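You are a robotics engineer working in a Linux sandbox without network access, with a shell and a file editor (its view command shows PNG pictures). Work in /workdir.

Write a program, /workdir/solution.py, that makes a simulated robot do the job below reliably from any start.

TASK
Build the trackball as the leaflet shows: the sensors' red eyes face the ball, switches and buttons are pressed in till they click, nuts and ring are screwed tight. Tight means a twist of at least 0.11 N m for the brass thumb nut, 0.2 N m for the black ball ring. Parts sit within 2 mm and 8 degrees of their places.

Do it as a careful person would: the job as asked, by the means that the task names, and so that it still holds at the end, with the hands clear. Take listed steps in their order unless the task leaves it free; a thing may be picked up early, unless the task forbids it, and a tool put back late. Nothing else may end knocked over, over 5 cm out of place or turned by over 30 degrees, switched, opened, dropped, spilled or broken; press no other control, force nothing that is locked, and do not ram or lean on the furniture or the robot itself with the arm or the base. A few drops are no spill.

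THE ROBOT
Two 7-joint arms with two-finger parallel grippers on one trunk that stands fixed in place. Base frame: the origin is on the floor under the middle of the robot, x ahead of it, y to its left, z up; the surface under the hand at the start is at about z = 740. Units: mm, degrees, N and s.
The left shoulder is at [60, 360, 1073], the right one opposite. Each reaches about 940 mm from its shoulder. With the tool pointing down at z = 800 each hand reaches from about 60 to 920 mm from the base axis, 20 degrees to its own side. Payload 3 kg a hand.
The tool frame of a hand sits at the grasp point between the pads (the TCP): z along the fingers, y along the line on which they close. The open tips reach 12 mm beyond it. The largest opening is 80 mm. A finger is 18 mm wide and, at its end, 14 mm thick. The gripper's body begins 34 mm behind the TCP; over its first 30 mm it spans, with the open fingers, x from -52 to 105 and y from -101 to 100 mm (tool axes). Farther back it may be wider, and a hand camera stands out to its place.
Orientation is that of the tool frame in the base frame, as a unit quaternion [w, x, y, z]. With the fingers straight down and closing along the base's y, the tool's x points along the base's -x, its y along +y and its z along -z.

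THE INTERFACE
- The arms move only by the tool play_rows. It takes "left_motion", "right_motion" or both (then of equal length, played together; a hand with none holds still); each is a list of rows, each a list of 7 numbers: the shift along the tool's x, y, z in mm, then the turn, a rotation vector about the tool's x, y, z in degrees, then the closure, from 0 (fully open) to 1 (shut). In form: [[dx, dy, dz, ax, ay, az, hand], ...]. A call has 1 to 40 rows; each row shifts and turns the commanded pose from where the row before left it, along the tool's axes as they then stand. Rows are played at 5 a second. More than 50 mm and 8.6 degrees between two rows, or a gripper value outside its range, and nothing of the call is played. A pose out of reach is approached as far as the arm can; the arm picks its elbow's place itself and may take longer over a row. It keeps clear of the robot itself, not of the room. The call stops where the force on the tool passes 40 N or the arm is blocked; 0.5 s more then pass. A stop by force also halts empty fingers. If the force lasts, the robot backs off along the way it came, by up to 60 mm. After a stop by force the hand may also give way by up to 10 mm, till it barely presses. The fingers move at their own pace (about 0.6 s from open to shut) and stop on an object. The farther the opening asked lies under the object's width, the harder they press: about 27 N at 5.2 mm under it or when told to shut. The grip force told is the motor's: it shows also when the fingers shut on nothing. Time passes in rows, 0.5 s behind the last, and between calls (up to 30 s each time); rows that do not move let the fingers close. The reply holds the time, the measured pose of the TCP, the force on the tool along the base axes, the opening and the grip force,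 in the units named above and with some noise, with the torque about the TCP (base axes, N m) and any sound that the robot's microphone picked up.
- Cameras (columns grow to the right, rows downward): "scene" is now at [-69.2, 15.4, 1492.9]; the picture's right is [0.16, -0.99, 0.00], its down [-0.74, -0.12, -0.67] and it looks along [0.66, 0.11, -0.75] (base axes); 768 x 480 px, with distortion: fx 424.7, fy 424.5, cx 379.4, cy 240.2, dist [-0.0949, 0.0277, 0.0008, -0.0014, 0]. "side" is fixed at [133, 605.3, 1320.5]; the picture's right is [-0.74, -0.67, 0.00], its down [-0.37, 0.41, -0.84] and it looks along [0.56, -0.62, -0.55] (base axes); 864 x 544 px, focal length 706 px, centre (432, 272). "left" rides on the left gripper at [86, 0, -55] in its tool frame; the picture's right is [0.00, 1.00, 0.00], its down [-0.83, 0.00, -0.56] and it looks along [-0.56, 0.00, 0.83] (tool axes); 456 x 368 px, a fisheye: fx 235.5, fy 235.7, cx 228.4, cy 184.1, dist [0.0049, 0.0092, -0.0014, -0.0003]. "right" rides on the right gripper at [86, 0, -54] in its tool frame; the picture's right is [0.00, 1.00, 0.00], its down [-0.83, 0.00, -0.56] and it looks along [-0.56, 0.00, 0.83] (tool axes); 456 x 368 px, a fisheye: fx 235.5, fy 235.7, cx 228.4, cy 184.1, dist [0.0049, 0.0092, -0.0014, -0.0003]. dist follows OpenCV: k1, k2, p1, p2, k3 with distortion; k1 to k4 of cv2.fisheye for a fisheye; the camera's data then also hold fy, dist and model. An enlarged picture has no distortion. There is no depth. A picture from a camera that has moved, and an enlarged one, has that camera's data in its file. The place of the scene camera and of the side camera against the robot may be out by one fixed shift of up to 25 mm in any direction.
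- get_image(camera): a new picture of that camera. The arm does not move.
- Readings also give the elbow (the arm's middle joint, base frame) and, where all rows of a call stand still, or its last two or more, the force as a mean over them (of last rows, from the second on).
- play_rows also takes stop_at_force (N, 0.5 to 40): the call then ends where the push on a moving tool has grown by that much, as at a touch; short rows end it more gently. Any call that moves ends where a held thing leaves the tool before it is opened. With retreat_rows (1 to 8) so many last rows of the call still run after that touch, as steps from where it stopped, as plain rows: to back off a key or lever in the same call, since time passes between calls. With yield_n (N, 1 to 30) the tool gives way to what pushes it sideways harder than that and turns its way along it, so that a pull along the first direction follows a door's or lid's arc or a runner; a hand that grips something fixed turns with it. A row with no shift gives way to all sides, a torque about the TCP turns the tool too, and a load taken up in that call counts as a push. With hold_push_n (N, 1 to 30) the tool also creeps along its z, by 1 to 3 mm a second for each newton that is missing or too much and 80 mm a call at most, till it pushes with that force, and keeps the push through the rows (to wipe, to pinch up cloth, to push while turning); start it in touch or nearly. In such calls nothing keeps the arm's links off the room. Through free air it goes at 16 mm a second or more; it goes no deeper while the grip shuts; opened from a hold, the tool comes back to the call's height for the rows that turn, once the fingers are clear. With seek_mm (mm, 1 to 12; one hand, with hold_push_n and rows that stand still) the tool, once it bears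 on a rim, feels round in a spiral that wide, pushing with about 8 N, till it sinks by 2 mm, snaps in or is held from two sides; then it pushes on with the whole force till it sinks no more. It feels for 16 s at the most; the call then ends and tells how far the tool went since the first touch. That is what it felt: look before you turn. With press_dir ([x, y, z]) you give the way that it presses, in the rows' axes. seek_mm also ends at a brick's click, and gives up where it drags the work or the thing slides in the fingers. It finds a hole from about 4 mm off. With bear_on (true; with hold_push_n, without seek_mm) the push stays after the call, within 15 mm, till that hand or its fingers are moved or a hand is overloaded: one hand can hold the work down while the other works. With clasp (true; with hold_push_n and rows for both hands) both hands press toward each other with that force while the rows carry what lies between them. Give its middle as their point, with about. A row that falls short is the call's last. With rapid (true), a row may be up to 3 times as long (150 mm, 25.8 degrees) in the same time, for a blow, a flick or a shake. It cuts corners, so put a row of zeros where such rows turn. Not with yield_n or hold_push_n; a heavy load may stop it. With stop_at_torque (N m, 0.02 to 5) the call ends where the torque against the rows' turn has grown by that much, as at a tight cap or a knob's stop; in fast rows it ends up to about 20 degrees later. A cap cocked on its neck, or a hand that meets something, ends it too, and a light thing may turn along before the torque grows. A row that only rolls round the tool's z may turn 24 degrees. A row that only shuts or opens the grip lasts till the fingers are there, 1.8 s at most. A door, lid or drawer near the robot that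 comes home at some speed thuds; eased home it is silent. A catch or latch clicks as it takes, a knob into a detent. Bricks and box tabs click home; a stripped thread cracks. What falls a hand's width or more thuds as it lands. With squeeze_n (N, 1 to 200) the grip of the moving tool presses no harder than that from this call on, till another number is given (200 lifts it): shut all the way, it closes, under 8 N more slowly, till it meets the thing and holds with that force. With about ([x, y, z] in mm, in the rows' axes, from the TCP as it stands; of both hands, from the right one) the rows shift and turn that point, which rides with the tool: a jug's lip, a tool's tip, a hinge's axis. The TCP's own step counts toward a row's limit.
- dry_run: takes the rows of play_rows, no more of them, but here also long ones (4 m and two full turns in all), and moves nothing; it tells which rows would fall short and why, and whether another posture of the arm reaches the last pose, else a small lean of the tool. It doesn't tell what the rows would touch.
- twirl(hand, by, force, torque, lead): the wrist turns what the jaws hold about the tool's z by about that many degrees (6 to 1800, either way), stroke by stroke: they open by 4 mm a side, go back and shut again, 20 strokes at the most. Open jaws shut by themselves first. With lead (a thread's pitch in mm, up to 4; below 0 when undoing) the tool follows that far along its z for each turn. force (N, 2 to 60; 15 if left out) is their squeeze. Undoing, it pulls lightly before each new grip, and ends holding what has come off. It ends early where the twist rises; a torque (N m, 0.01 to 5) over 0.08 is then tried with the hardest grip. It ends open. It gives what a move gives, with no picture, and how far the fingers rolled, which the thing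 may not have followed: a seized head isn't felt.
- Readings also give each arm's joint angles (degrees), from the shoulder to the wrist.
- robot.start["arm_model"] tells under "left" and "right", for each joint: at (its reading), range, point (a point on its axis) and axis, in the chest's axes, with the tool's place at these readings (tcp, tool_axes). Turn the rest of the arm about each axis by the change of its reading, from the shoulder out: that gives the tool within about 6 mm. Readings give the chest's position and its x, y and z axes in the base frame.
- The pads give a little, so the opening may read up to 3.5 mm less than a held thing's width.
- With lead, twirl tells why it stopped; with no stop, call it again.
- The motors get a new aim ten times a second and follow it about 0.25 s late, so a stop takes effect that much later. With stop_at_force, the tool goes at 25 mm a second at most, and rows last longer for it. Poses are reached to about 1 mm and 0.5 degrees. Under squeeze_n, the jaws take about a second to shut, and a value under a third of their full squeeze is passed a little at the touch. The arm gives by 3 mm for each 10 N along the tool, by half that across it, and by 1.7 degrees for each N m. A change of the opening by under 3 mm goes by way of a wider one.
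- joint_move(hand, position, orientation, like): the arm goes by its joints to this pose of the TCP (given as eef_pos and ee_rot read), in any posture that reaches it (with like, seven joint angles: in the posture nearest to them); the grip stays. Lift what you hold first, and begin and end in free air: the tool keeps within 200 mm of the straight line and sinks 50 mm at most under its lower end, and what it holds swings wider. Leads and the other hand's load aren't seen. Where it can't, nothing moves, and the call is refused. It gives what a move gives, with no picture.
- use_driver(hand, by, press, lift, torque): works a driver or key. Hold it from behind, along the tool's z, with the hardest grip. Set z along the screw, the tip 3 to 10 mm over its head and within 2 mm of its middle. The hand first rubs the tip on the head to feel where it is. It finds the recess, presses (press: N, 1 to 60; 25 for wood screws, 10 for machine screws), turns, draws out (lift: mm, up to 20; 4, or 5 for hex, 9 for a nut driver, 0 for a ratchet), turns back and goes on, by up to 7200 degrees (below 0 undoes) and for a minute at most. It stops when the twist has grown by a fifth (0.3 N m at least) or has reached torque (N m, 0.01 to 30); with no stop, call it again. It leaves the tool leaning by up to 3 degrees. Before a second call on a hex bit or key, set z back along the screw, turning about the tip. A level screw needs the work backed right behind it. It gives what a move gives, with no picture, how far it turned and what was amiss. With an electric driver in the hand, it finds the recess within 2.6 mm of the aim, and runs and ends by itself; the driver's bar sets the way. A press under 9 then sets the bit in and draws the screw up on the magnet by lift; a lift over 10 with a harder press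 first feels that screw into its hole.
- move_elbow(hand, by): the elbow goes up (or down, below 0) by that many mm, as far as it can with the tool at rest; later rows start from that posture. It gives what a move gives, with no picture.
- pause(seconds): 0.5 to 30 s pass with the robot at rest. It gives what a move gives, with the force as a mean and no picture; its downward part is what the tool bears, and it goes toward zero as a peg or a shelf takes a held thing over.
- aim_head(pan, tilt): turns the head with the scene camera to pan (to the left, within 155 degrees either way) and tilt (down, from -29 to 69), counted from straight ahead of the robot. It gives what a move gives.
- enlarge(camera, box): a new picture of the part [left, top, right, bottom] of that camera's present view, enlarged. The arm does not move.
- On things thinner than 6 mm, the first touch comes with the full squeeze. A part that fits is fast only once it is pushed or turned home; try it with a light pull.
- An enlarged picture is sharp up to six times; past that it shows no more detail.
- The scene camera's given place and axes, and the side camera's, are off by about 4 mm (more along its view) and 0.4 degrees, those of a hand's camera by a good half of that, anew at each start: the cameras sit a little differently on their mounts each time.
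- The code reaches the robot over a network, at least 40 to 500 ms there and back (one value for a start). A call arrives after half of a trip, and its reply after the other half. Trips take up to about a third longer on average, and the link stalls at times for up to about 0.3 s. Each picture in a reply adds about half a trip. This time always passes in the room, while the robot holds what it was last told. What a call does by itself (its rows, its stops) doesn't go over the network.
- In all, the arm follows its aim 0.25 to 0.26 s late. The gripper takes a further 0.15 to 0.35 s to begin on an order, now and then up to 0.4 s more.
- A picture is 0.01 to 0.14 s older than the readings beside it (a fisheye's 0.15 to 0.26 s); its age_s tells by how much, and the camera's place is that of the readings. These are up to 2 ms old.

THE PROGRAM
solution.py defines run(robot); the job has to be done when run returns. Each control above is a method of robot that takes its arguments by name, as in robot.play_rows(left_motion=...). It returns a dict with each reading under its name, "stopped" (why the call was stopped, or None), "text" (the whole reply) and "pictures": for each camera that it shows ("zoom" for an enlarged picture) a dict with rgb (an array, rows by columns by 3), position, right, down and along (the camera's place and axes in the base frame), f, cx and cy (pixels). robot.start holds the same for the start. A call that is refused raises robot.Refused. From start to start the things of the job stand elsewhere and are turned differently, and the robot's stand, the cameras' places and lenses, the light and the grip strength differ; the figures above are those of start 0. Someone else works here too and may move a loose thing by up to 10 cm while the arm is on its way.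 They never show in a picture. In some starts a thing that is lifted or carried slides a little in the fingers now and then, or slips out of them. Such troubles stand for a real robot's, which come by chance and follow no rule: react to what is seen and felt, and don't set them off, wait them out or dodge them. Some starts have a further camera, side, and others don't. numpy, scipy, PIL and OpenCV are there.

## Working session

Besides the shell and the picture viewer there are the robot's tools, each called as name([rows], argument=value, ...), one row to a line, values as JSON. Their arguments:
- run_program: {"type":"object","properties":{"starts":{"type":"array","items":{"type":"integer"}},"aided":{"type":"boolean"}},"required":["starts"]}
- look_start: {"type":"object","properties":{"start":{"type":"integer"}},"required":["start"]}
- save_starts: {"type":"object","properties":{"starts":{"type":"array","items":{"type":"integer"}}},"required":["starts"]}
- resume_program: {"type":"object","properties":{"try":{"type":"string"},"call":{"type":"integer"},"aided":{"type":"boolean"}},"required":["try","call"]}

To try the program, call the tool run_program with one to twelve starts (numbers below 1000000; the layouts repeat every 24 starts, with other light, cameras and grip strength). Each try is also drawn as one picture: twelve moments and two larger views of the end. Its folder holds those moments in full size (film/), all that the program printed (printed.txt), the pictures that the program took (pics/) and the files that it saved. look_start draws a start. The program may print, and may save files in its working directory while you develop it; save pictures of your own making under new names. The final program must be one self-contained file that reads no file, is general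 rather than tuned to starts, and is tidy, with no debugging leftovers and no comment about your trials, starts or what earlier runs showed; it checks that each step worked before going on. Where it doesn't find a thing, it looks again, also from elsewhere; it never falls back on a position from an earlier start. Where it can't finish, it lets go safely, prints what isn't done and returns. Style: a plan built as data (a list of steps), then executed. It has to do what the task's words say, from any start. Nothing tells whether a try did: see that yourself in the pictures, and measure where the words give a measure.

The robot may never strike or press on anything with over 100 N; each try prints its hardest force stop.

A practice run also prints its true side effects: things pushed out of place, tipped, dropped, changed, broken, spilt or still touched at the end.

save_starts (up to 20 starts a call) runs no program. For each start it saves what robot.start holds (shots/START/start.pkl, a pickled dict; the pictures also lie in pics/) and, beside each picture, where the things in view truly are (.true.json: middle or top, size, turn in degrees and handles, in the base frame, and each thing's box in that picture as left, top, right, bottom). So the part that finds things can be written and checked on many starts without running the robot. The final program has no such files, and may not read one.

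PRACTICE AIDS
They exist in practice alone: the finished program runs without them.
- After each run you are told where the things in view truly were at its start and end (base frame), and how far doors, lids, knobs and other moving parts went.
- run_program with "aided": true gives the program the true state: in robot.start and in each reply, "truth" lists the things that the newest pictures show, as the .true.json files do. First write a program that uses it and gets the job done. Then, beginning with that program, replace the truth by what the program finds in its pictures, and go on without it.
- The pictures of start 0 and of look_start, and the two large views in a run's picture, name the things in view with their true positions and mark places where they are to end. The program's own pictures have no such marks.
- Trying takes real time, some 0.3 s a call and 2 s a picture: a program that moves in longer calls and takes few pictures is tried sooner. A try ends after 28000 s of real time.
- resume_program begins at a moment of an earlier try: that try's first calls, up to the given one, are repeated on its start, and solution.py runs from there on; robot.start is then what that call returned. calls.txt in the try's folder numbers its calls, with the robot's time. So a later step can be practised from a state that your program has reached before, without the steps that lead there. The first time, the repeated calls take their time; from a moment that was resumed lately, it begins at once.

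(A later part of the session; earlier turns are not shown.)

```bash
cd /workdir/dev; sed -n 420,900p prog.py
```

```text
        plain = np.where(zone[..., None], self.rgb, np.median(self.rgb[zone], axis=0))
        ratio = np.log(self.smooth / (cv2.medianBlur(plain.clip(0, 255).astype(np.uint8), 61) + 20.0))
        return zone & ((np.ptp(ratio, axis=2) > 0.11) | (abs(ratio.mean(2)) > 0.3))

    def matrix(self):
        """From directions in the base frame to homogeneous pixels."""
        return np.vstack([np.c_[self.focal * np.eye(2), self.centre], Z]) @ self.pose[:3, :3].T

    def silhouette(self, shapes, grown=0):
        """The pixels that these shapes cover, grown by some pixels."""
        mask = np.zeros(self.rgb.shape[:2], np.uint8)
        for shape in shapes:
            for points, _ in shape.solids():
                cv2.fillConvexPoly(mask, cv2.convexHull(self.project(points).astype(np.int32)), 1)
        return cv2.dilate(mask, np.ones((2 * grown + 1,) * 2)) > 0


def mosaic(tiles):
    """Joins pictures taken from one place into one that looks straight down. Returns it and its valid pixels."""
    origin, zoom = tiles[0].origin, 1.2
    rgb, valid = np.zeros((840, 1100, 3), np.float32), np.zeros((840, 1100), bool)
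    layout = (frame((turn(Z, 90) @ DOWN)[:3, :3], origin), zoom * (origin[2] - TABLE_HEIGHT),
              (550, zoom * (980 - origin[0])), tiles[0].blockers)
    blank = View(rgb, *layout)
    for tile in tiles:
        layers = np.dstack([tile.rgb, ~tile.silhouette(tile.blockers, 8)]).astype(np.float32)
        layers = cv2.warpPerspective(layers, blank.matrix() @ inv(tile.matrix()), blank.size)
        shown = layers[..., 3] > 0.99
        shared = shown & valid
        gain = np.median((rgb[shared] + 1) / (layers[shared][:, :3] + 1)) if shared.any() else 1
        rgb[shown & ~valid] = gain * layers[shown & ~valid][:, :3]
        valid |= shown
    rgb[~valid] = np.median(rgb[valid], axis=0)
    return View(rgb, *layout), valid


def blobs(mask, radius):
    """The pixels at which a mask has spots of about this radius, each with a score of up to 1."""
    inner, outer = (cv2.GaussianBlur(mask.astype(np.float32), (0, 0), k * radius) for k in (0.45, 1.3))
    score = (inner - 1.6 * outer) / 0.5
    peaks = (score > 0.2) & (score == cv2.dilate(score, np.ones((int(radius) | 1,) * 2)))
    return np.argwhere(peaks)[:, ::-1], score[peaks]


def outline(view, shape, scenery, spacing, clipped=True):
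    """Points on the visible outlines of a shape's solids, with their normals in the picture and tones."""
    points, normals, owners = [], [], []
    for index, (solid, _) in enumerate(shape.solids()):
        if shape.tones[index] == "unseen" or view.local(solid)[:, 2].min() < 10:
            continue
        pixels = view.project(solid)
        ring = cv2.convexHull(pixels.astype(np.float32), returnPoints=False)[:, 0]
        ring = np.append(ring, ring[0])
        sides = np.diff(pixels[ring], axis=0)
        lengths = np.hypot(*sides.T) + 1e-9
        ends = np.cumsum(lengths)
        along = np.arange(spacing / 2, ends[-1], spacing)
        side = np.searchsorted(ends, along)
        rest = ((ends[side] - along) / lengths[side])[:, None]
        points.append(solid[ring[side]] * rest + solid[ring[side + 1]] * (1 - rest))
        normals.append(sides[side, ::-1] * (1, -1) / lengths[side, None])
        owners.append(np.full(len(side), index))
    if not points:
        return np.zeros((0, 3)), np.zeros((0, 2)), np.zeros(0, str)
    points, normals, owners = np.vstack(points), np.vstack(normals), np.concatenate(owners)
    if clipped:
        keep = view.shows(view.project(points))
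        points, normals, owners = points[keep], normals[keep], owners[keep]
    pixels, scale = view.project(points), view.scale(points)
    everything = shape.plus(scenery)
    tones = np.array(everything.tones + ["nothing"])
    inner, _ = everything.first_hit(view.origin, view.rays(pixels - normals * 0.1 * scale[:, None]))
    outer, depth = everything.first_hit(view.origin, view.rays(pixels + normals * (1 + scale[:, None] / 3)))
    drop = depth - view.focal / scale
    keep = (inner == owners) & (tones[outer] != tones[owners]) & (drop > np.where(tones[owners] == "raised", 2, -4))
    wall = np.sum((view.project(points - shape.up) - pixels) * normals, 1) < -0.1 * scale
    keep &= ~(wall & np.isin(tones[owners], ("hole", "gap")))
    return points[keep], normals[keep], tones[owners[keep]]


def find_edges(view, pixels, normals, tones, reach):
    """How far along each normal the matching edge lies, in pixels, and whether there is one."""
    steps = np.arange(-np.ceil(reach) - 3, np.ceil(reach) + 3.5)
    line = pixels[:, None] + steps[:, None] * normals[:, None]
    across = 1.5 * normals[:, None, ::-1] * (1, -1)
    colours = (view.sample(line - across) + view.sample(line) + view.sample(line + across)) / 3
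    weights = np.array([TONES[tone] for tone in tones], np.float32).transpose(0, 2, 1)
    drop = (np.log(colours[:, 1:-3] / colours[:, 3:-1]) @ weights).max(2)
    here = drop[:, 1:-1]
    peaks = np.where((here >= drop[:, :-2]) & (here > drop[:, 2:]), here, 0)
    best = np.argmax(peaks * np.exp(-0.8 * (steps[3:-3] / reach) ** 2), 1)
    near = colours[np.arange(len(best))[:, None], best[:, None] + np.arange(7)]
    slope = (((near[:, :-2] - near[:, 2:]) / near[:, 3:4]) @ weights).max(2).clip(1e-4) ** 3
    offset = steps[3:-3][best] + slope @ np.arange(-2, 3) / slope.sum(1)
    return offset, peaks[np.arange(len(best)), best] > 0.05


@dataclass
class Fit:
    pose: np.ndarray
    matched: int
    total: int

    @property
    def quality(self):
        return self.matched / (self.total + 4)

    @property
    def merit(self):
        return self.matched - 0.55 * self.total


LEVEL = (10, 10, 0.1, 0.02, 0.02, 3)    # the doubt about the pose of a thing that lies flat at a known height


def refine(views, shape, pose, doubt, reaches, scenery=(), axes=np.eye(3), spacing=7):
    """Moves a pose till the shape's outlines lie on the edges in the views.

    doubt holds how far the pose may be out: three shifts and three turns, along the given axes.
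    reaches holds, for each round, how far in mm an edge is looked for. Besides the pose, the fit
    allows for outlines that look a little fat, and for a small drift of all views but the last.
    """
    drifts = np.repeat([0.003 * norm(view.origin - pose[:3, 3]) for view in views[:-1]] + [0.01], 2)
    stiffness = np.diag(1 / np.square([*doubt[:3], *np.radians(doubt[3:]), 0.08, *drifts]))
    state = np.zeros(len(stiffness))
    matched = total = 0
    for reach in reaches:
        placed, seen, total = shape.at(pose), [], 0
        for index, view in enumerate(views):
            points, normals, tones = outline(view, placed, [*view.blockers, *scenery], spacing)
            total += len(points)
            if len(points):
                slack = np.zeros((len(points), len(state) - 6))
                slack[:, 0], slack[:, 1 + 2 * index:3 + 2 * index] = 1, normals
                scale = np.median(view.scale(points))
                pixels = view.project(points) + normals * scale * (slack @ state[6:])[:, None]
                offset, found = find_edges(view, pixels, normals, tones, max(reach * scale, 2.5))
                edges = pixels + offset[:, None] * normals
                seen.append((view, scale, *(a[found] for a in (moved(inv(pose), points), normals, edges, slack))))
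        for softness in (0.5, 0.3, 0.2):
            matrix, vector, matched = stiffness.copy(), -stiffness @ state, 0
            for view, scale, local, normals, edges, slack in seen:
                points = moved(pose, local)
                pixels = view.project(points)
                misfit = np.sum((edges - pixels) * normals, 1) / view.scale(points) - slack @ state[6:]
                inward = -np.sum(normals * (pixels - view.centre), 1) / view.focal
                push = np.c_[normals, inward] @ view.pose[:3, :3].T
                slopes = np.c_[push @ axes, np.cross(points - pose[:3, 3], push) @ axes, slack]
                trust = 1 / (1 + (misfit / max(softness * reach, 0.15, 0.5 / scale)) ** 2) ** 2
                trust *= min(scale, 6) ** 2 * 40 / (len(points) + 20)
                matrix += (slopes.T * trust) @ slopes
                vector += (slopes.T * trust) @ misfit
                matched += np.sum(abs(misfit) < 0.2 + 0.8 / scale)
            step = np.linalg.solve(matrix, vector)
            state += step
            pose = shift(*axes @ step[:3]) @ about(pose[:3, 3], turn(axes @ np.degrees(step[3:6]))) @ pose
    return Fit(pose, int(matched), total)


def grid(centre, spans, step):
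    lines = [c + step * np.arange(-(span // step), span // step + 1) for c, span in zip(centre, spans)]
    return np.stack(np.meshgrid(*lines), -1).reshape(-1, 3)


def edge_maps(view, zoom, corner, size):
    """A function that tells, for a tone and one of 16 directions, where a shrunk picture has such edges."""
    small = cv2.resize(view.smooth, None, fx=zoom, fy=zoom, interpolation=cv2.INTER_AREA)
    small = cv2.warpAffine(small, np.c_[np.eye(2), -corner], tuple(size), borderMode=cv2.BORDER_REPLICATE)
    slopes = np.stack([cv2.Sobel(np.log(small), cv2.CV_32F, dx, 1 - dx, scale=0.25) for dx in (1, 0)])

    @lru_cache(maxsize=None)
    def edge_map(tone, direction):
        dx, dy = slopes @ np.array(sorted(set(TONES[tone])), np.float32).T
        strength = np.hypot(dx, dy) + 1e-6
        cosine = -(dx * np.cos(direction * np.pi / 8) + dy * np.sin(direction * np.pi / 8)) / strength
        response = (cosine.clip(0) ** 6 * np.tanh(strength / 0.25)).max(2).astype(np.float32)
        return (response + cv2.dilate(response, np.ones((3, 3)))) / 2

    return edge_map


def search(views, shape, turns, centres, step, overhead=False):
    """Yields, for one likely place after the other, a pose of a shape in each of these orientations, the best first."""
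    radius, anchor = norm(shape.points, axis=1).max(), centres.mean(0)
    scores = np.zeros((len(turns), len(centres)), np.float32)
    for view in views:
        if overhead:
            anchor[:2] = view.origin[:2]
        zoom = 1 / (view.scale(anchor) * step)
        spacing = min(radius / 9, 2 * step) * view.scale(anchor)
        margin = int(2 * radius / step) + 4
        spots = np.round((view.project(centres) + 0.5) * zoom - 0.5).astype(int)
        low = spots.min(0)
        columns, rows = np.ptp(spots, axis=0) + 1
        edge_map = edge_maps(view, zoom, low - margin, np.array([columns, rows]) + 2 * margin)
        for score, rotation in zip(scores, turns):
            points, normals, tones = outline(view, shape.at(shift(*anchor) @ rotation), [], spacing, False)
            points, normals, tones = (a[tones != "groove"] for a in (points, normals, tones))
            offsets = np.round((view.project(points) - view.project(anchor)) * zoom).astype(int) + margin
            directions = np.round(heading(normals) / 22.5).astype(int) % 16
            votes = np.zeros((rows, columns), np.float32)
            for (x, y), tone, direction in zip(offsets.clip(0, 2 * margin), tones, directions):
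                votes += edge_map(tone, direction)[y:y + rows, x:x + columns]
            score += votes[spots[:, 1] - low[1], spots[:, 0] - low[0]] / (len(points) + 4)
    while True:
        poses = [shift(*centres[scores[i].argmax()]) @ turns[i] for i in np.argsort(-scores.max(1))]
        yield poses
        scores[:, norm(centres - poses[0][:3, 3], axis=1) < radius] = 0


def find_level(views, shape, turns, centres, reaches):
    """The best fit of a large shape that lies level. It is looked for in each view, as one may not show it."""
    poses = []
    for view in views:
        shown = centres[view.shows(view.project(centres), 40)]
        for found in islice(search([view], shape, turns, shown, 4, overhead=True), 2 if len(shown) else 0):
            near = shown[norm(shown - found[0][:3, 3], axis=1) < 40]
            poses += found[:2] + next(search([view], shape, turns, near, 4))[:2]
    return max((refine(views, shape, pose, LEVEL, reaches) for pose in poses), key=lambda fit: fit.quality)


def recognise(views, kind, guess, span, scenery=()):
    """The best pose of a part of this kind within span of a guess, whichever way it lies."""
    step = max(1.3, kind.radius / 30, 1.2 / max(view.scale(guess) for view in views))
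    fit_from = lambda pose, reaches: refine(views, kind.shape, pose, (5, 5, 5, 12, 12, 12), reaches, scenery)
    spans = span, span, np.clip(0.8 * kind.radius, 10, 24)
    poses = next(search(views, kind.shape, kind.attitudes, grid(guess, spans, step), step))
    poses = poses[:3] + [pose for pose in poses[3:] if kind.tilt(pose) < 35][:1] + [
        pose for pose in poses[3:] if 35 < kind.tilt(pose) < 100][:1]
    best = max((fit_from(pose, (2 * step, 1.5 * step, step, 0.6)) for pose in poses), key=lambda fit: fit.merit)
    if kind.attitudes is BLOCK_ATTITUDES:
        best = max((fit_from(best.pose @ flip, (1.2, 0.6)) for flip in HALF_TURNS), key=lambda fit: fit.merit)
    return best


# ---------------------------------------------------------------- one arm

class Setback(Exception):
    """Something did not go as planned; the message tells what was seen or felt."""


def tool_yaw(pose):
    upright = pose @ DOWN
    return np.degrees(np.arctan2(upright[..., 1, 0] - upright[..., 0, 1], upright[..., 0, 0] + upright[..., 1, 1]))


def tool_tilt(pose):
    return angle(pose[..., :3, 2], -Z)


class Hand:
    """An arm with its gripper and the camera on it."""
    WINDING = 150    # how far the wrist is wound either way from the middle of its range

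    def __init__(self, robot, side):
        self.robot, self.side = robot, side
        self.sign = 1 if side == "left" else -1
        self.shoulder = np.array([60, 360 * self.sign, 1073])
        self.reply, self.lens = robot.start, robot.start["pictures"][side]
        axes = Rotation.from_matrix(np.c_[self.lens["right"], self.lens["down"], self.lens["along"]])
        self.mount = inv(self.pose) @ frame(axes.as_matrix(), self.lens["position"])
        self.calibrated = self.clicked = False
        self.bias = 0    # how far the work lies off the robot's middle toward this hand's side
        self.aim, self.opening = self.pose, self.width
        self.load = self.hold = None    # the thing in the fingers and its pose in the tool frame
        self.source = None              # the tool pose at which that was taken

    @property
    def pose(self):
        w, *vector = self.reply[f"{self.side}_ee_rot"]
        return frame(Rotation.from_quat([*vector, w]).as_matrix(), self.reply[f"{self.side}_eef_pos"])

    @property
    def width(self):
        return float(np.clip(self.reply[f"{self.side}_width"], 0, 80))

    def middle_yaw(self, pose):
        return heading(pose[..., :3, 3] - self.shoulder) - 45 * self.sign

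    def winding(self, pose):
        return wrap(tool_yaw(pose) - self.middle_yaw(pose))

    def posture(self, pose):
        """The distance from shoulder to wrist and, with the elbow up, how far the wrist is bent down."""
        along = pose[..., :3, 2]
        outward = (pose[..., :3, 3] - self.shoulder) * (1, 1, 0)
        outward /= norm(outward, axis=-1, keepdims=True)
        lean = np.arctan2(np.sum(along * outward, -1), -along[..., 2])
        wrist = (pose[..., :3, 3] - 207 * along - self.shoulder
                 - 88 * (np.cos(lean)[..., None] * outward + np.sin(lean)[..., None] * Z))
        stretch = norm(wrist, axis=-1)
        inner = np.arccos(((393 ** 2 + stretch ** 2 - 327 ** 2) / (2 * 393 * stretch)).clip(-1, 1))
        return stretch, 78 + np.degrees(np.arcsin(wrist[..., 2] / stretch) - inner - lean)

    def covers(self, points, margin=0):
        """Whether points lie short of where the other hand waits and near the work; on the right stands a wall."""
        aside = points[..., 1] * self.sign
        return (aside > max(self.bias, 0) - 200 + margin) & (aside < self.bias + 440 + 40 * self.sign - margin)

    def reaches(self, pose):
        stretch, bend = self.posture(pose)
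        return ((stretch > 260) & (stretch < 705) & (bend > -20) & (abs(self.winding(pose)) <= self.WINDING)
                & self.covers(pose[..., :3, 3]))

    def berth(self):
        """Where the hand waits: edge on, out of the other's way and never far to the side of the work."""
        return shift(560, self.sign * (400 + min(self.bias, 0)), 960) @ turn(Z, -90 * self.sign) @ DOWN

    def parked(self):
        return norm((self.aim - self.berth())[:3, 3]) < 10

    def swivel(self):
        """How far the elbow has swung to a side, in mm."""
        across = unit(np.cross(Z, (self.pose @ shift(z=-207))[:3, 3] - self.shoulder))
        return abs((self.reply[f"{self.side}_elbow"] - self.shoulder) @ across)

    def raise_elbow(self):
        if self.swivel() > 130:
            self.reply = self.robot.move_elbow(hand=self.side, by=150)
            self.aim = self.pose

    def path(self, start, end, step=40, sweep=7):
        """The poses from start to end, with the wrist going round the way that its range allows."""
        a, b = (np.r_[pose[:3, 3], rotation_vector(swing(-Z, pose[:3, 2])), self.middle_yaw(pose) + self.winding(pose)]
                for pose in (start, end))
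        count = int(max(norm((b - a)[:3]) / step, norm((b - a)[3:]) / sweep)) + 1
        return [shift(*v[:3]) @ turn(v[3:6]) @ turn(Z, v[6]) @ DOWN for v in np.linspace(a, b, count + 1)[1:]]

    def rows(self, poses):
        changes = inv([self.aim, *poses[:-1]]) @ poses
        return np.c_[changes[:, :3, 3], rotation_vector(changes), np.full(len(poses), 1 - self.opening / 80)].tolist()

    def play(self, rows, aim, **options):
        """Plays rows that lead to an aim. Returns why they were stopped, if they were."""
        for first in range(0, len(rows), 40):
            self.reply = self.robot.play_rows(**{f"{self.side}_motion": rows[first:first + 40]}, **options)
            self.aim = self.pose
            self.clicked |= "snap" in self.reply["text"]
            if self.reply["stopped"]:
                return self.reply["stopped"]
        miss = inv(aim) @ self.pose
        if max(*abs(miss[:3, 3]), *abs(rotation_vector(miss))) < 2.5:
            self.aim = aim @ shift(*0.65 * miss[:3, 3]) @ turn(rotation_vector(miss), 0.65)
        return None

    def move(self, *goals, step=40, rest=0, **options):
        poses = [pose for start, end in zip([self.aim, *goals], goals) for pose in self.path(start, end, step)]
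        return self.play(self.rows(poses + poses[-1:] * rest), goals[-1], **options)

    def go(self, *goals, **options):
        """A move on which nothing should be met."""
        for way in (goals, goals[-1:]):
            stop = self.move(*way, **options)
            if stop:
                raise Setback(f"the {self.side} hand was stopped: {stop}")
            miss = inv(goals[-1]) @ self.pose
            if max(norm(miss[:3, 3]), norm(rotation_vector(miss))) < 3:
                return
        raise Setback(f"the {self.side} hand fell short of its aim")

    def settle(self, goal):
        """Takes out, in small steps, what a move has left over."""
        for _ in range(3):
            self.aim = self.pose
            if norm((self.aim - goal)[:3, 3]) < 1 or self.move(goal, stop_at_force=4):
                return

    def lift(self, height, **options):
        self.go(shift(z=min(height, 6)) @ self.aim, shift(z=min(height, 16)) @ self.aim, shift(z=height) @ self.aim,
                **options)

    def roll(self, degrees, rate=22.5, **options):
        """Turns about the tool's z, clockwise from above."""
        count = int(abs(degrees) / rate) + 1
        rows = [[0, 0, 0, 0, 0, float(degrees / count), 1 - self.opening / 80]] * count
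        return self.play(rows, self.aim @ turn(Z, degrees), **options)

    def set_fingers(self, opening, squeeze=200):
        """Shuts or opens the fingers; farther than asked if they would stay clamped on something wider."""
        for _ in range(4):
            self.opening = float(min(opening, 80))
            self.play([[0, 0, 0, 0, 0, 0, 1 - self.opening / 80]], self.aim, squeeze_n=squeeze)
            if opening == 0 or self.reply[f"{self.side}_grasp_force"] < 3 or self.width < self.opening:
                return
            opening = self.width + 4
        raise Setback(f"the {self.side} fingers do not come free")

    def let_go(self, slack):
        self.load = self.hold = None
        self.set_fingers(self.width + slack)

    def can_follow(self, goals):
        """Asks the robot whether the arm can follow a way, which the simple test of range can't tell for a steep lean."""
        poses = [pose for start, end in zip([self.aim, *goals], goals) for pose in self.path(start, end, 80, 20)]
        reply = self.robot.dry_run(**{f"{self.side}_motion": self.rows(poses)[:40]})
        return "fall short" not in reply["text"]

    def look(self, point, radius):
        """An enlarged picture of what lies within a radius of a point."""
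        camera, lens = self.pose @ self.mount, self.lens
        local, size = (point - camera[:3, 3]) @ camera[:3, :3], np.array(lens["rgb"].shape[1::-1])
        half = np.clip(lens["f"] * np.arctan(radius / norm(local)), 40, 130) * size / size[0]
        middle = (lens["cx"], lens["cy"]) + lens["f"] * np.radians(angle(local, Z)) * unit(local[:2])
        middle = middle.clip(half, size - half)
        corners = [int(value) for value in (*middle - half, *middle + half)]
        picture = self.robot.enlarge(camera=self.side, box=corners)["pictures"]["zoom"]
        blockers = [gripper(self.width).plus([PALM]).at(self.pose)]
        return View(picture["rgb"], camera, picture["f"], (picture["cx"] - 0.5, picture["cy"] - 0.5), blockers)

    def calibrate(self):
        """Finds how the camera truly sits, from where it sees its own open fingers."""
        seen, mount = self.look(self.pose[:3, 3], 57), self.mount
        fit = refine([View(seen.rgb, mount, seen.focal, seen.centre)], gripper(self.width).at(inv(mount)), mount,
                     (2.5, 2.5, 5, 0.15, 0.15, 0.2), (6, 4, 3, 2, 1, 0.6, 0.6), axes=mount[:3, :3], spacing=4)
        if fit.quality > 0.6:
            self.mount, self.calibrated = mount @ inv(fit.pose) @ mount, True


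# ---------------------------------------------------------------- where things are

class Relief:
    """The height of everything on the table, on a grid of 1 mm."""
    CORNER, SIZE = np.array([150, -750]), np.array([1000, 1500])

    def __init__(self, shapes, clutter=0):
        self.heights = np.full(self.SIZE, TABLE_HEIGHT, np.float32)
        self.clutter, self.widened = clutter, {}
        for shape in shapes:
            for points, planes in shape.solids():
                corners = self.cells(points)
                low, high = corners.min(0), corners.max(0) + 1
                inside = np.zeros(high - low, np.uint8)
                cv2.fillConvexPoly(inside, cv2.convexHull((corners - low)[:, ::-1].astype(np.int32)), 1)
                x, y = np.nonzero(inside) + (low + self.CORNER)[:, None]
                top = np.full(len(x), points[:, 2].max())
                for a, b, c, d in planes[planes[:, 2] > 0.2]:
                    top = np.minimum(top, -(a * x + b * y + d) / c)
                cells = tuple((x, y) - self.CORNER[:, None])
                self.heights[cells] = np.maximum(self.heights[cells], top)

    def cells(self, points):
        return np.round(points[..., :2] - self.CORNER).astype(int).clip(0, self.SIZE - 1)

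    def under(self, points, margin=0):
        """The greatest height within a margin of each point. Wide margins also take in the clutter."""
        if margin not in self.widened:
            heights = np.maximum(self.heights, self.clutter) if margin >= 10 else self.heights
            form = cv2.MORPH_ELLIPSE if margin < 7 else cv2.MORPH_RECT
            self.widened[margin] = cv2.dilate(heights, cv2.getStructuringElement(form, (2 * margin + 1,) * 2))
        cells = self.cells(points)
        return self.widened[margin][cells[..., 0], cells[..., 1]]

    def room(self, poses, points, margin):
        """For each pose, how far the points that ride with it stay above the relief."""
        points = moved(np.asarray(poses), points)
        return (points[..., 2] - self.under(points, margin)).min(-1)


SURE = 0.6    # the score above which a guess is trusted till its turn comes


@dataclass(eq=False)
class Thing:
    """A loose part, or what may be one. Till it is measured from near by, only its place is known."""
    kind: Kind
    pose: np.ndarray
    score: float = 1
    measured: bool = False

    @property
    def place(self):
        return self.pose[:3, 3]

    def shape(self):
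        if self.measured or not self.kind.colour:
            return self.kind.shape.at(self.pose)
        return Shape([(lathe((self.kind.radius + 2, -10), (self.kind.radius + 2, self.kind.radius)) + self.place,
                       "unseen")])


class Bench:
```

```bash
cd /workdir/dev; sed -n 900,1370p prog.py
```

```text
class Bench:
    """The board, the chassis with the parts fitted so far, the loose parts and the clutter round them."""
    MAT_COLOUR = np.array([122, 160, 146], np.float32)
    PLATE = TABLE_HEIGHT + MAT_THICKNESS + PLATE_HEIGHT

    def __init__(self):
        self.board = self.chassis = None
        self.seated = {}     # for each step whose part is in place, its pose on the chassis
        self.loose = []      # as many things of each kind as are still to be fitted
        self.leads = []      # further guesses, the likeliest first
        self.doubted = []    # places where a close look found nothing
        self.clutter = np.zeros(Relief.SIZE, np.float32)

    def assembly(self, without=None):
        return CHASSIS.plus([step.kind.shape.at(pose) for step, pose in self.seated.items() if step is not without])

    def shapes(self, without=None):
        """All that stands on the table but one thing, or but the part of one step."""
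        return ([BOARD.at(self.board), self.assembly(without).at(self.chassis)]
                + [thing.shape() for thing in self.loose if thing is not without])

    def relief(self, without=None):
        return Relief(self.shapes(without), self.clutter)

    def scenery(self, thing):
        """What is known well enough to count as hiding parts of a thing."""
        return [HOLDERS.plus([RIMS]).at(self.board), self.assembly().at(self.chassis),
                *(other.shape() for other in self.neighbours(thing) if other.measured)]

    def neighbours(self, thing):
        gap = lambda other: norm(other.place - thing.place) - other.kind.radius - thing.kind.radius
        return sorted((other for other in self.loose if other is not thing and gap(other) < 25), key=gap)

    def seat(self, step):
        return self.chassis @ step.seat

    def fitted(self, *kinds):
        return [step.kind.shape.at(self.seat(step)) for step in self.seated if step.kind in kinds]

    def on_chassis(self, point):
        return all(abs(inv(self.chassis) @ (*point, 1))[:2] < (79, 51))

    def has_room(self, thing, place):
        """Whether a thing can be at a place: not on the spot of one that is known, nor deep inside the work."""
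        known = [other.place for other in self.loose if other.measured] + [
            self.seat(step)[:3, 3] for step in self.seated if step.kind is thing.kind]
        floor = Relief([self.assembly().at(self.chassis)]).under(place) - 0.7 * thing.kind.radius
        return place[2] > floor and all(norm(other - place) > 6 for other in known)

    def fits(self, step, pose, high=0):
        """Whether a part in this pose sits in a step's seat, or up to so high above it."""
        seat = step.kind.nearest(self.seat(step), pose)
        off = (pose - seat)[:3, 3]
        return norm(off - Z * np.clip(off[2], 0, high)) < 1.9 and norm(rotation_vector(inv(seat) @ pose)) < 6.5

    def unseat(self, step):
        """Counts a part as loose again and as lying about its seat."""
        del self.seated[step]
        self.loose.append(Thing(step.kind, self.seat(step), SURE))

    def lose(self, kind, point):
        """Counts a part as having fallen from a point."""
        height = self.relief().under(point) + 0.4 * kind.radius
        self.loose.append(Thing(kind, shift(*point[:2], height) @ kind.attitudes[0], SURE))

    def missing(self, kind):
        return kind.count - sum(step.kind is kind for step in self.seated)

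    def level_chassis(self):
        return shift(*self.chassis[:2, 3], self.PLATE) @ turn(Z, heading(self.chassis[:3, 0]))

    def take_stock(self, mosaics):
        """Finds everything anew in the mosaics of a survey. Tells whether board and chassis were seen."""
        views = [view for view, _ in mosaics]
        if not (self.find_board(views) and self.find_chassis(views)):
            return False
        ground, earlier = Relief([BOARD.at(self.board), self.assembly().at(self.chassis)]), self.loose
        self.loose, self.leads = [], []
        colours = [self.colours(view, valid) for view, valid in mosaics]
        self.find_clutter(views, colours, ground)
        for kind in KINDS:
            if self.missing(kind):
                self.keep_best(kind, [*self.guesses(kind, views, colours, ground), *(
                    Thing(kind, thing.pose, min(thing.score, 0.55)) for thing in earlier if thing.kind is kind)])
        return True

    def find_board(self, views):
        """Finds the board by its holders, which are then the first guess at where the rollers and the wheel are."""
        if self.board is None:
            centres = grid((720, 100, TABLE_HEIGHT + MAT_THICKNESS), (250, 400, 0), 4)
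            fit = find_level(views[::-1], HOLDERS, [turn(Z, a) for a in range(-45, 46, 3)], centres, (5, 4, 2, 1.5))
            if fit.quality > 0.35:
                self.board = fit.pose
                self.loose = [Thing(kind, self.board @ rack) for kind in (WHEEL, ROLLER) for rack in RACKS[kind.name]]
        return self.board is not None

    def adjust(self, views, thing):
        """Corrects the places of the board and the chassis where close views of a thing show them too."""
        def corrected(shape, pose, turning):
            fit = refine(views, shape, pose, (2, 2, 0.01, 0.01, 0.01, turning), (4, 3, 2, 1, 0.6), [thing.shape()])
            return fit.pose if fit.quality > 0.55 and fit.matched > 60 else pose

        self.board, self.chassis = corrected(HOLDERS, self.board, 0.05), corrected(self.assembly(), self.chassis, 0.3)

    def find_chassis(self, views):
        shape, reaches = self.assembly(), (8, 6, 4, 2, 1.5)
        fits = [] if self.chassis is None else [refine(views, shape, self.level_chassis(), LEVEL, reaches)]
        if not fits or fits[0].quality < 0.5:
            centres = moved(self.board, grid((-60, -118, PLATE_HEIGHT), (200, 250, 0), 4))
            fits.append(find_level(views, shape, spins(5), centres, reaches))
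        best = max(fits, key=lambda fit: fit.quality)
        if best.quality > 0.35:
            self.chassis = best.pose
        return best.quality > 0.35

    def colours(self, view, valid):
        """Hue, saturation and value, balanced on the mat; black where a loose part can't be seen."""
        mat = valid & view.silhouette([MAT.at(self.board)]) & ~view.silhouette(
            [LEAFLET.at(self.board), CHASSIS.at(self.chassis)])
        rgb = view.rgb * self.MAT_COLOUR / np.median(view.rgb[mat if mat.any() else valid], axis=0)
        fitted = self.fitted(*(kind for kind in KINDS if kind.colour))
        rgb[~valid | view.silhouette([LEAFLET.at(self.board)]) | view.silhouette(fitted, 3)] = 0
        return cv2.cvtColor(rgb, cv2.COLOR_RGB2HSV)

    def guesses(self, kind, views, colours, ground):
        """Where parts of a kind may lie: told by colour, by outline or, if small and grey, by standing out."""
        if kind.colour:
            alike = [thing.shape() for thing in self.loose if thing.kind is BALL] + self.fitted(ROLLER)
            return [thing for view, hsv in zip(views, colours) for thing in self.spots(
                kind, view, kind.coloured(hsv) & ~view.silhouette(alike if kind is NUT else [], 3), ground)]
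        if kind.name not in RACKS:
            table = grid((630, 0, 0), (300, 600, 0), max(2, kind.radius / 25))
            return self.outlines(kind, [a for a in kind.attitudes if kind.tilt(a) < 40], views, ground, table)
        racked = [max((self.sighting(kind, view, self.board @ rack) for view in views), key=lambda thing: thing.score)
                  for rack in RACKS[kind.name]]
        found = [thing for thing in racked if thing.score > SURE]
        if len(found) < self.missing(kind):
            known = [self.assembly().at(self.chassis), HOLDERS.plus([RIMS]).at(self.board),
                     *(thing.shape() for thing in found + self.loose)]
            plate = moved(self.chassis, grid((0, 0, 0), (80, 52, 0), 2))
            strays = racked + self.outlines(kind, kind.attitudes, views, ground, plate)
            for view, hsv in zip(views, colours):
                free, mat = (hsv[..., 2] > 0) & ~view.silhouette(known, 2), view.silhouette([MAT.at(self.board)])
                free &= cv2.morphologyEx(mat.astype(np.uint8), cv2.MORPH_GRADIENT, np.ones((11, 11))) == 0
                strays += self.spots(kind, view, view.standing_out(free & mat) | view.standing_out(free & ~mat), ground)
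            found += [Thing(kind, thing.pose, thing.score * (0.55 - norm(thing.place - self.chassis[:3, 3]) / 2000))
                      for thing in strays]
        return found

    def spots(self, kind, view, mask, ground):
        """Guesses at parts where a mask has spots of their size."""
        size = kind.radius * {BALL: 1, ROLLER: 0.65}.get(kind, 0.9)
        mask = cv2.morphologyEx(mask.astype(np.uint8), cv2.MORPH_CLOSE, np.ones((7, 7)))
        for pixel, score in zip(*blobs(mask, 1.2 * size)):
            sight = view.at_height(pixel[None], np.arange(self.PLATE + 26, TABLE_HEIGHT - 2, -1)[:, None] + 0.8 * size)
            place = sight[np.argmax(sight[:, 2] - 0.8 * size <= ground.under(sight))]
            slant = np.cos(np.radians(angle(view.origin - place, Z)))
            yield Thing(kind, shift(*place), score * slant * (0.5 if self.clutter[tuple(ground.cells(place))] else 1))

    def outlines(self, kind, attitudes, views, ground, centres):
        """Guesses at parts where their outline shows about some of these places."""
        found, step = [], norm(centres[1] - centres[0])
        centres[:, 2] = ground.under(centres) - moved(attitudes[0], kind.shape.points)[:, 2].min()
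        free = (centres[:, 2] < self.PLATE + 40) & (self.clutter[tuple(ground.cells(centres).T)] == 0)
        known = [LEAFLET.at(self.board), *(thing.kind.shape.at(thing.pose) for thing in self.loose if thing.score > SURE),
                 *self.fitted(kind)]
        for view in views:
            near = centres[free & view.shows(view.project(centres))]
            near = near[~view.silhouette(known)[tuple(view.project(near).astype(int).T[::-1])]]
            if len(near):
                for poses in islice(search([view], kind.shape, attitudes, near, step, True), 5):
                    found += [self.sighting(kind, view, pose, step) for pose in poses[:2]]
        return found

    def sighting(self, kind, view, pose, step=2):
        fit = refine([view], kind.shape, pose, (5, 5, 1, 2, 2, 5), (2 * step, 1.5 * step, step, 1),
                     [BOARD.at(self.board)], spacing=3)
        return Thing(kind, fit.pose, fit.quality)

    def keep_best(self, kind, guesses):
        """Takes the best guesses that lie well apart for the parts still to be fitted, and the next best as leads."""
        kept, count = [], self.missing(kind)
        for thing in guesses:
            thing.score -= 0.2 * sum(other is kind and norm(thing.place - place) < 15 for other, place in self.doubted)
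        for thing in sorted(guesses, key=lambda thing: -thing.score):
            if all(norm((thing.place - other.place)[:2]) > max(15, kind.radius) for other in kept):
                kept.append(thing)
        self.loose += kept[:count]
        self.leads += kept[count:count + 5]

    def dismiss(self, thing):
        """Gives up a guess for the next lead."""
        self.doubted.append((thing.kind, thing.place))
        self.loose.remove(thing)
        for lead in [lead for lead in self.leads if lead.kind is thing.kind][:1]:
            self.leads.remove(lead)
            self.loose.append(lead)

    def find_clutter(self, views, colours, ground):
        """Large dark or coloured things beside the board count as heaps to keep away from."""
        for view, hsv in zip(views, colours):
            _, saturation, value = np.moveaxis(hsv, 2, 0)
            odd = ((value < 105) | (saturation > 0.3)) & ~view.silhouette([MAT.at(self.board)], 5)
            heaps = cv2.morphologyEx(odd.astype(np.uint8), cv2.MORPH_OPEN, np.ones((47, 47))) * (value > 0)
            heaps = cv2.morphologyEx(heaps, cv2.MORPH_OPEN, np.ones((11, 11)))
            pixels = np.argwhere(cv2.morphologyEx(heaps, cv2.MORPH_CLOSE, np.ones((121, 121))))
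            if len(pixels):
                cells = ground.cells(view.at_height(pixels[:, ::-1], TABLE_HEIGHT + 20))
                self.clutter[cells[:, 0], cells[:, 1]] = TABLE_HEIGHT + 70


# ---------------------------------------------------------------- choosing grips and paths

BODY_POINTS = HAND_BODY.skin(8)


@lru_cache(maxsize=None)
def finger_points(opening, inner=None):
    return gripper(opening, inner).skin(2.5)


def raised(pose, level):
    return shift(z=max(level - pose[2, 3], 0)) @ pose


@dataclass
class Grasp:
    hand: Hand
    pose: np.ndarray
    width: float
    opening: float
    direct: bool    # whether the part can go straight to its seat in it
    cost: float


class Planner:
    def __init__(self, bench, hands):
        self.bench, self.hands = bench, hands
        self.failed = []    # tool poses at which taking or leaving a thing has not worked

    @contextmanager
    def trying(self, pose):
        """Notes a tool pose as one to avoid if what is done there fails."""
        self.failed.append(pose)
        yield
        self.failed.pop()

    def route(self, hand, goal):
        """Waypoints to a goal: up, across, and down. The way across clears any loose part, seen or not.

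        From its berth a hand comes in over the work before it leans far, so that the elbow does not swing out.
        """
        start = hand.aim
        if hand.parked() and tool_tilt(goal) > 20:
            start = shift(600, hand.sign * (hand.bias + 120), 950) @ DOWN
        level = start[2, 3]
        if self.bench.chassis is not None:
            points = [BODY_POINTS, *(finger_points(round(width)) for width in (hand.width, hand.opening))]
            if hand.load:
                points.append(moved(hand.hold, hand.load.kind.shape.skin(6)))
            across = np.array([start, *hand.path(start, goal, 12)])
            relief = Relief(self.bench.shapes(), np.maximum(self.bench.clutter, TABLE_HEIGHT + 48))
            level = max(across[:, 2, 3] - relief.room(across, np.vstack(points), 10)) + 10
        return [raised(start, level), raised(goal, level), goal]

    def viewpoint(self, hand, point, height, bearing, subject=None):
        """A free pose from which the camera sees a point, as nearly as may be from a bearing, or None."""
        relief, back = self.bench.relief(subject), unit(np.cross(point - hand.shoulder, Z))
        poses = np.array([shift(*point) @ turn(back, lean) @ spin @ shift(z=height) @ DOWN
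                          for lean in (-16, -8, 0, 8, 16, 24, 32, 40) for spin in spins(10)])
        sights = (poses @ hand.mount)[:, :3, 3] - point
        lines = point + np.linspace(0.12, 0.6, 12)[:, None, None] * sights
        cost = (angle(sights, (turn(Z, bearing) @ turn(Y, 32))[:3, 2]) + 1.2 * tool_tilt(poses)
                + 2 * (relief.under(lines) - lines[..., 2]).max(0).clip(0, 15))
        room = np.minimum(relief.room(poses, BODY_POINTS, 10), relief.room(poses, finger_points(60), 10))
        usable = hand.reaches(poses) & (room > 5)
        return poses[usable][cost[usable].argmin()] if usable.any() else None

    def seating(self, hand, step, hold, width):
        """The best tool pose for bringing a held part to its seat, or None."""
        chassis, relief = self.bench.level_chassis(), self.bench.relief(step)
        poses = np.array([step.kind.nearest(chassis @ step.seat, chassis @ spin @ DOWN @ hold) @ inv(hold)
                          for spin in spins(15)])
        poses[:, 2, 3] += step.short
        fingers = finger_points(round(width + step.slack), round(width))
        usable = (hand.reaches(poses) & hand.reaches(self.lookout(step, poses, hold)) & (tool_tilt(poses) < 20)
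                  & (relief.room(poses, BODY_POINTS, 5) > 3) & (relief.room(poses, fingers, 0) > -1.5))
        cost = sum(-relief.room(poses, fingers, margin).clip(max=1) for margin in (0, 2, 4))
        cost += 0.01 * abs(hand.winding(poses) - (hand.WINDING if step.thread else hand.winding(hand.aim)))
        return poses[usable][cost[usable].argmin()] if usable.any() else None

    @staticmethod
    def lookout(step, seating, hold):
        """The tool pose on the way to a seat from which the chassis is sighted past the bulk of the load."""
        return shift(z=step.entry + 34) @ seating @ shift(y=2.5 * hold[1, 3])

    def grasps(self, thing, step):
        """The ways to pick a thing up, the best first: to fit it at once, else to set it down better than it lies."""
        relief, found = self.bench.relief(thing), []
        for grip in thing.kind.grips:
            for flip in spins(180):
                straight = inv(grip.pose @ flip @ shift(z=-grip.depth))
                direct = [hand for hand in self.hands if step and thing.kind is step.kind and grip.fitting
                          and self.seating(hand, step, straight, grip.width) is not None]
                for lean in range(-grip.lean, grip.lean + 1, 6):
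                    found += self.leaning_grasps(thing, relief, grip, flip, lean, [] if lean else direct)
        return sorted(found, key=lambda grasp: grasp.cost)

    def leaning_grasps(self, thing, relief, grip, flip, lean, direct):
        """For each hand the best grasp with this grip and lean, if there is one."""
        kind, depth = thing.kind, 3 if lean else grip.depth
        grips = thing.pose @ np.array(spins(15) if kind.is_round else kind.same) @ grip.pose @ flip @ turn(Y, lean)
        grips = grips[(tool_tilt(grips) < 53) & (abs(grips[:, 2, 1]) < (0.3 if lean else 0.6))]
        if not len(grips):
            return
        poses = grips @ shift(z=-depth)
        body = relief.room(poses, BODY_POINTS, 4) - 3.5
        cost = (grip.cost + 0.3 * tool_tilt(poses) + self.distrust(poses)
                - 0.3 * (relief.room(poses, BODY_POINTS, 14) - 8).clip(-40, 0))
        options = []
        for slack, charge in ((16, 0), (10, 5), (6, 15)):
            opening = min(round(grip.width + slack), 80)
            fingers = finger_points(opening, round(grip.width) - 1)
            rise = -np.minimum(body, relief.room(poses, fingers, 1) - 0.9).clip(max=0)
            tight = sum(fine * (relief.room(poses, fingers, gap) + rise < 0) for gap, fine in ((2, 20), (4, 6), (6, 6)))
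            options += [(total, shift(z=up) @ pose, up, opening)
                        for total, pose, up in zip(cost + charge + tight + 2 * rise, poses, rise) if up < 10]
        for hand in self.hands:
            for total, pose, up, opening in sorted(options, key=lambda option: option[0] + self.effort(hand, option[1])):
                x, _, z = (0, 0, depth) - up * pose[2, :3]
                if hand.reaches(pose) and abs(x) < 7.2 and z < 9.6 and abs(x) + z < 15.5:
                    fits = hand in direct and up < 1.2
                    detour = 0 if fits else self.detour(thing, inv(pose) @ thing.pose, grip.width)
                    total += detour + self.effort(hand, pose) + 12 * max(abs(x) + z - 11.5, 0)
                    yield Grasp(hand, pose, grip.width, opening, fits, total)
                    break

    def pinches(self, thing):
        """Makeshift grasps of a thing that is hemmed in: from any side on which the tips get past its widest place."""
        relief, found = self.bench.relief(thing), []
        skin = thing.kind.shape.skin(1.5) @ thing.pose[:3, :3].T
        attitudes = [tilt @ spin @ DOWN for tilt in tilts(15, 30) for spin in spins(15)]
        for attitude, along in product(attitudes, range(-20, 21, 4)):
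            local = skin @ attitude[:3, :3]
            between = local[abs(local[:, 0] - along) < 9]
            if abs(attitude[2, 1]) > 0.27 or abs(along) > 0.6 * np.ptp(local[:, 0]) or not len(between):
                continue
            a, b = (between[side * between[:, 1] > max(side * between[:, 1]) - 0.3] for side in (1, -1))
            width, skew = a[:, 1].max() - b[:, 1].min(), angle(a.mean(0) - b.mean(0), Y)
            wedge = np.ptp(local[abs(local[:, 0] - along) < 12, 1]) - width    # what squeezes it out of the pads
            if not 7 < width < 70 or skew > 32:
                continue
            for slack, bite in ((9, 7.5), (9, 3.5), (4, 6.5), (4, 3.5)):
                depth, opening = max(a[:, 2].min(), b[:, 2].min()) + bite - 11.6, round(width + slack)
                pose = shift(*thing.place) @ attitude @ shift(along, a[:, 1].max() - width / 2, depth)
                if (relief.room(pose, finger_points(opening, round(width) - 3), 1) > 0.5
                        and relief.room(pose, BODY_POINTS, 3) > 2):
                    cost = (0.3 * tool_tilt(pose) + abs(along) + skew + 12 * wedge - 3 * bite - 2 * slack
                            + self.distrust(pose) + self.detour(thing, inv(pose) @ thing.pose, width))
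                    found += [Grasp(hand, pose, width, opening, False, cost + self.effort(hand, pose))
                              for hand in self.hands if hand.reaches(pose)]
                    break
        return sorted(found, key=lambda grasp: grasp.cost)

    def distrust(self, poses):
        """What it costs that grasps much like these have failed."""
        alike = ((norm(poses[..., :3, 3] - other[:3, 3], axis=-1) < 8) & (abs(poses[..., :3, 1] @ other[:3, 1]) > 0.98)
                 & (poses[..., :3, 2] @ other[:3, 2] > 0.96) for other in self.failed)
        return 100 * sum(alike) ** 2

    @staticmethod
    def effort(hand, pose):
        return 0.02 * abs(hand.winding(pose) - hand.winding(hand.aim)) + 0.01 * norm((pose - hand.aim)[:3, 3])

    def detour(self, thing, hold, width):
        """What it costs to set a thing down on the way, by how far from upright it is left."""
        rest = self.rest(thing.kind, hold, width)
        if rest is None:
            return 1000
        tilt = thing.kind.tilt(rest @ hold)
        return 100 + 0.3 * tool_tilt(rest) + (3 * tilt if tilt < 20 else 50 + 1.5 * tilt)

    @staticmethod
    def rest(kind, hold, width):
        """The tool pose that sets a held part down on the origin, as upright as the hand's bulk allows, or None."""
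        fingers = gripper(width + 12).points
        for up in kind.rests:
            if kind.is_round and up is Y:
                up = unit(-hold[2, :3] * (1, 1, 0) + 1e-6 * Y)
            pointing = (DOWN @ hold)[:3, :3] @ up
            for left in (0, 4, 8, 12):
                pose = turn(unit(np.cross(pointing, Z)), max(angle(pointing, Z) - left, 0)) @ DOWN
                pose = shift(*-(pose @ hold)[:2, 3], -moved(pose @ hold, kind.shape.points)[:, 2].min()) @ pose
                if (tool_tilt(pose) < 53 and moved(pose, fingers)[:, 2].min() > 0.6
                        and moved(pose, HAND_BODY.points)[:, 2].min() > 3.5):
                    return pose
        return None

    def places(self, hand, step):
        """Tool poses that set the load down on a free, flat spot that both hands reach.

        First come those from which the next grasp does the most for the step.
        """
        kind, relief = hand.load.kind, self.bench.relief()
        rest = self.rest(kind, hand.hold, hand.width)
        if rest is None:
            return []
        spots = moved(self.bench.board, grid((-150, -118, 0), (175, 250, 0), 25))
        spots[:, 2] = relief.under(spots)
        for other in self.hands:
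            spots = spots[(norm((spots - other.shoulder)[:, :2], axis=1) < 775) & other.covers(spots, 25)]
        crowding = sum((relief.under(spots, int(kind.radius + margin)) - spots[:, 2]).clip(0, 25) for margin in (20, 45))
        charge = (crowding + 0.04 * norm(spots - hand.aim[:3, 3], axis=1)
                  + sum(100 * (norm(spots - other[:3, 3], axis=1) < 70) for other in self.failed))
        table, mat = ([i for i in np.argsort(charge) if abs(spots[i, 2] - TABLE_HEIGHT - height) < 1][:25]
                      for height in (0, MAT_THICKNESS))
        charge[table] += 0 if kind.colour else 50    # grey and white parts are hard to see on the bare table
        best = table + mat
        poses = np.array([shift(*spots[i]) @ spin @ rest for i in best for spin in spins(15)])
        cost = np.repeat(charge[best], 24) + [self.effort(hand, pose) for pose in poses]
        outward = np.sum((poses[:, :2, 3] - hand.shoulder[:2]) * poses[:, :2, 2], 1) / 25
        cost += outward.clip(0) - 0.3 * (relief.room(poses, BODY_POINTS, 14) - 3).clip(-40, 0)
        footprint, ground = moved(poses @ hand.hold, kind.shape.points), np.repeat(spots[best, 2], 24)[:, None]
        flat = (relief.under(footprint, 6) < ground + 0.5).all(1) & (relief.under(footprint) > ground - 0.5).all(1)
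        usable = (flat & hand.reaches(poses) & (relief.room(poses, BODY_POINTS, 6) > 3)
                  & (relief.room(poses, finger_points(round(hand.width + 12)), 4) > 0))
        poses = list(poses[usable][np.argsort(cost[usable])])

        def prospect(pose):
            grasps = self.grasps(Thing(kind, pose @ hand.hold, measured=True), step)
            return grasps[0].cost // 25 if grasps else np.inf

        return sorted(poses[::len(poses) // 20 + 1], key=prospect) if poses and prospect(poses[0]) else poses


# ---------------------------------------------------------------- doing the steps

@dataclass(frozen=True)
class Thread:
    strokes: int      # at the most
    depth: float      # how far beyond the TCP the part's middle lies when it is home
    rate: float       # degrees a row while running down
    squeeze: float
    snug: float       # the twist that marks the seat
    tight: float      # the twist that has to be felt at the end
    beyond: float     # degrees tried after that, in which the fingers may slip
    limit: float      # the twist that ends those
    push: float


@dataclass(frozen=True, eq=False)
class Step:
    name: str
    action: str
    kind: Kind = None
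    seat: np.ndarray = None    # the part's pose on the chassis
    entry: float = 0           # how far above that it can first touch
    short: float = 0           # how far above that it is let go, or begins to be screwed
    proud: float = 1.7         # how much higher still it may stop without having caught on a rim
    slack: float = 6           # how much the fingers open to let go
    clicks: bool = False
    thread: Thread = None


class Assembler:
    STANCES = [(640, 230, 1100), (540, 170, 1060), (660, 330, 1040)]
    TRIES = 9

    def __init__(self, robot):
        self.hands = [Hand(robot, side) for side in ("left", "right")]
        self.bench = Bench()
```

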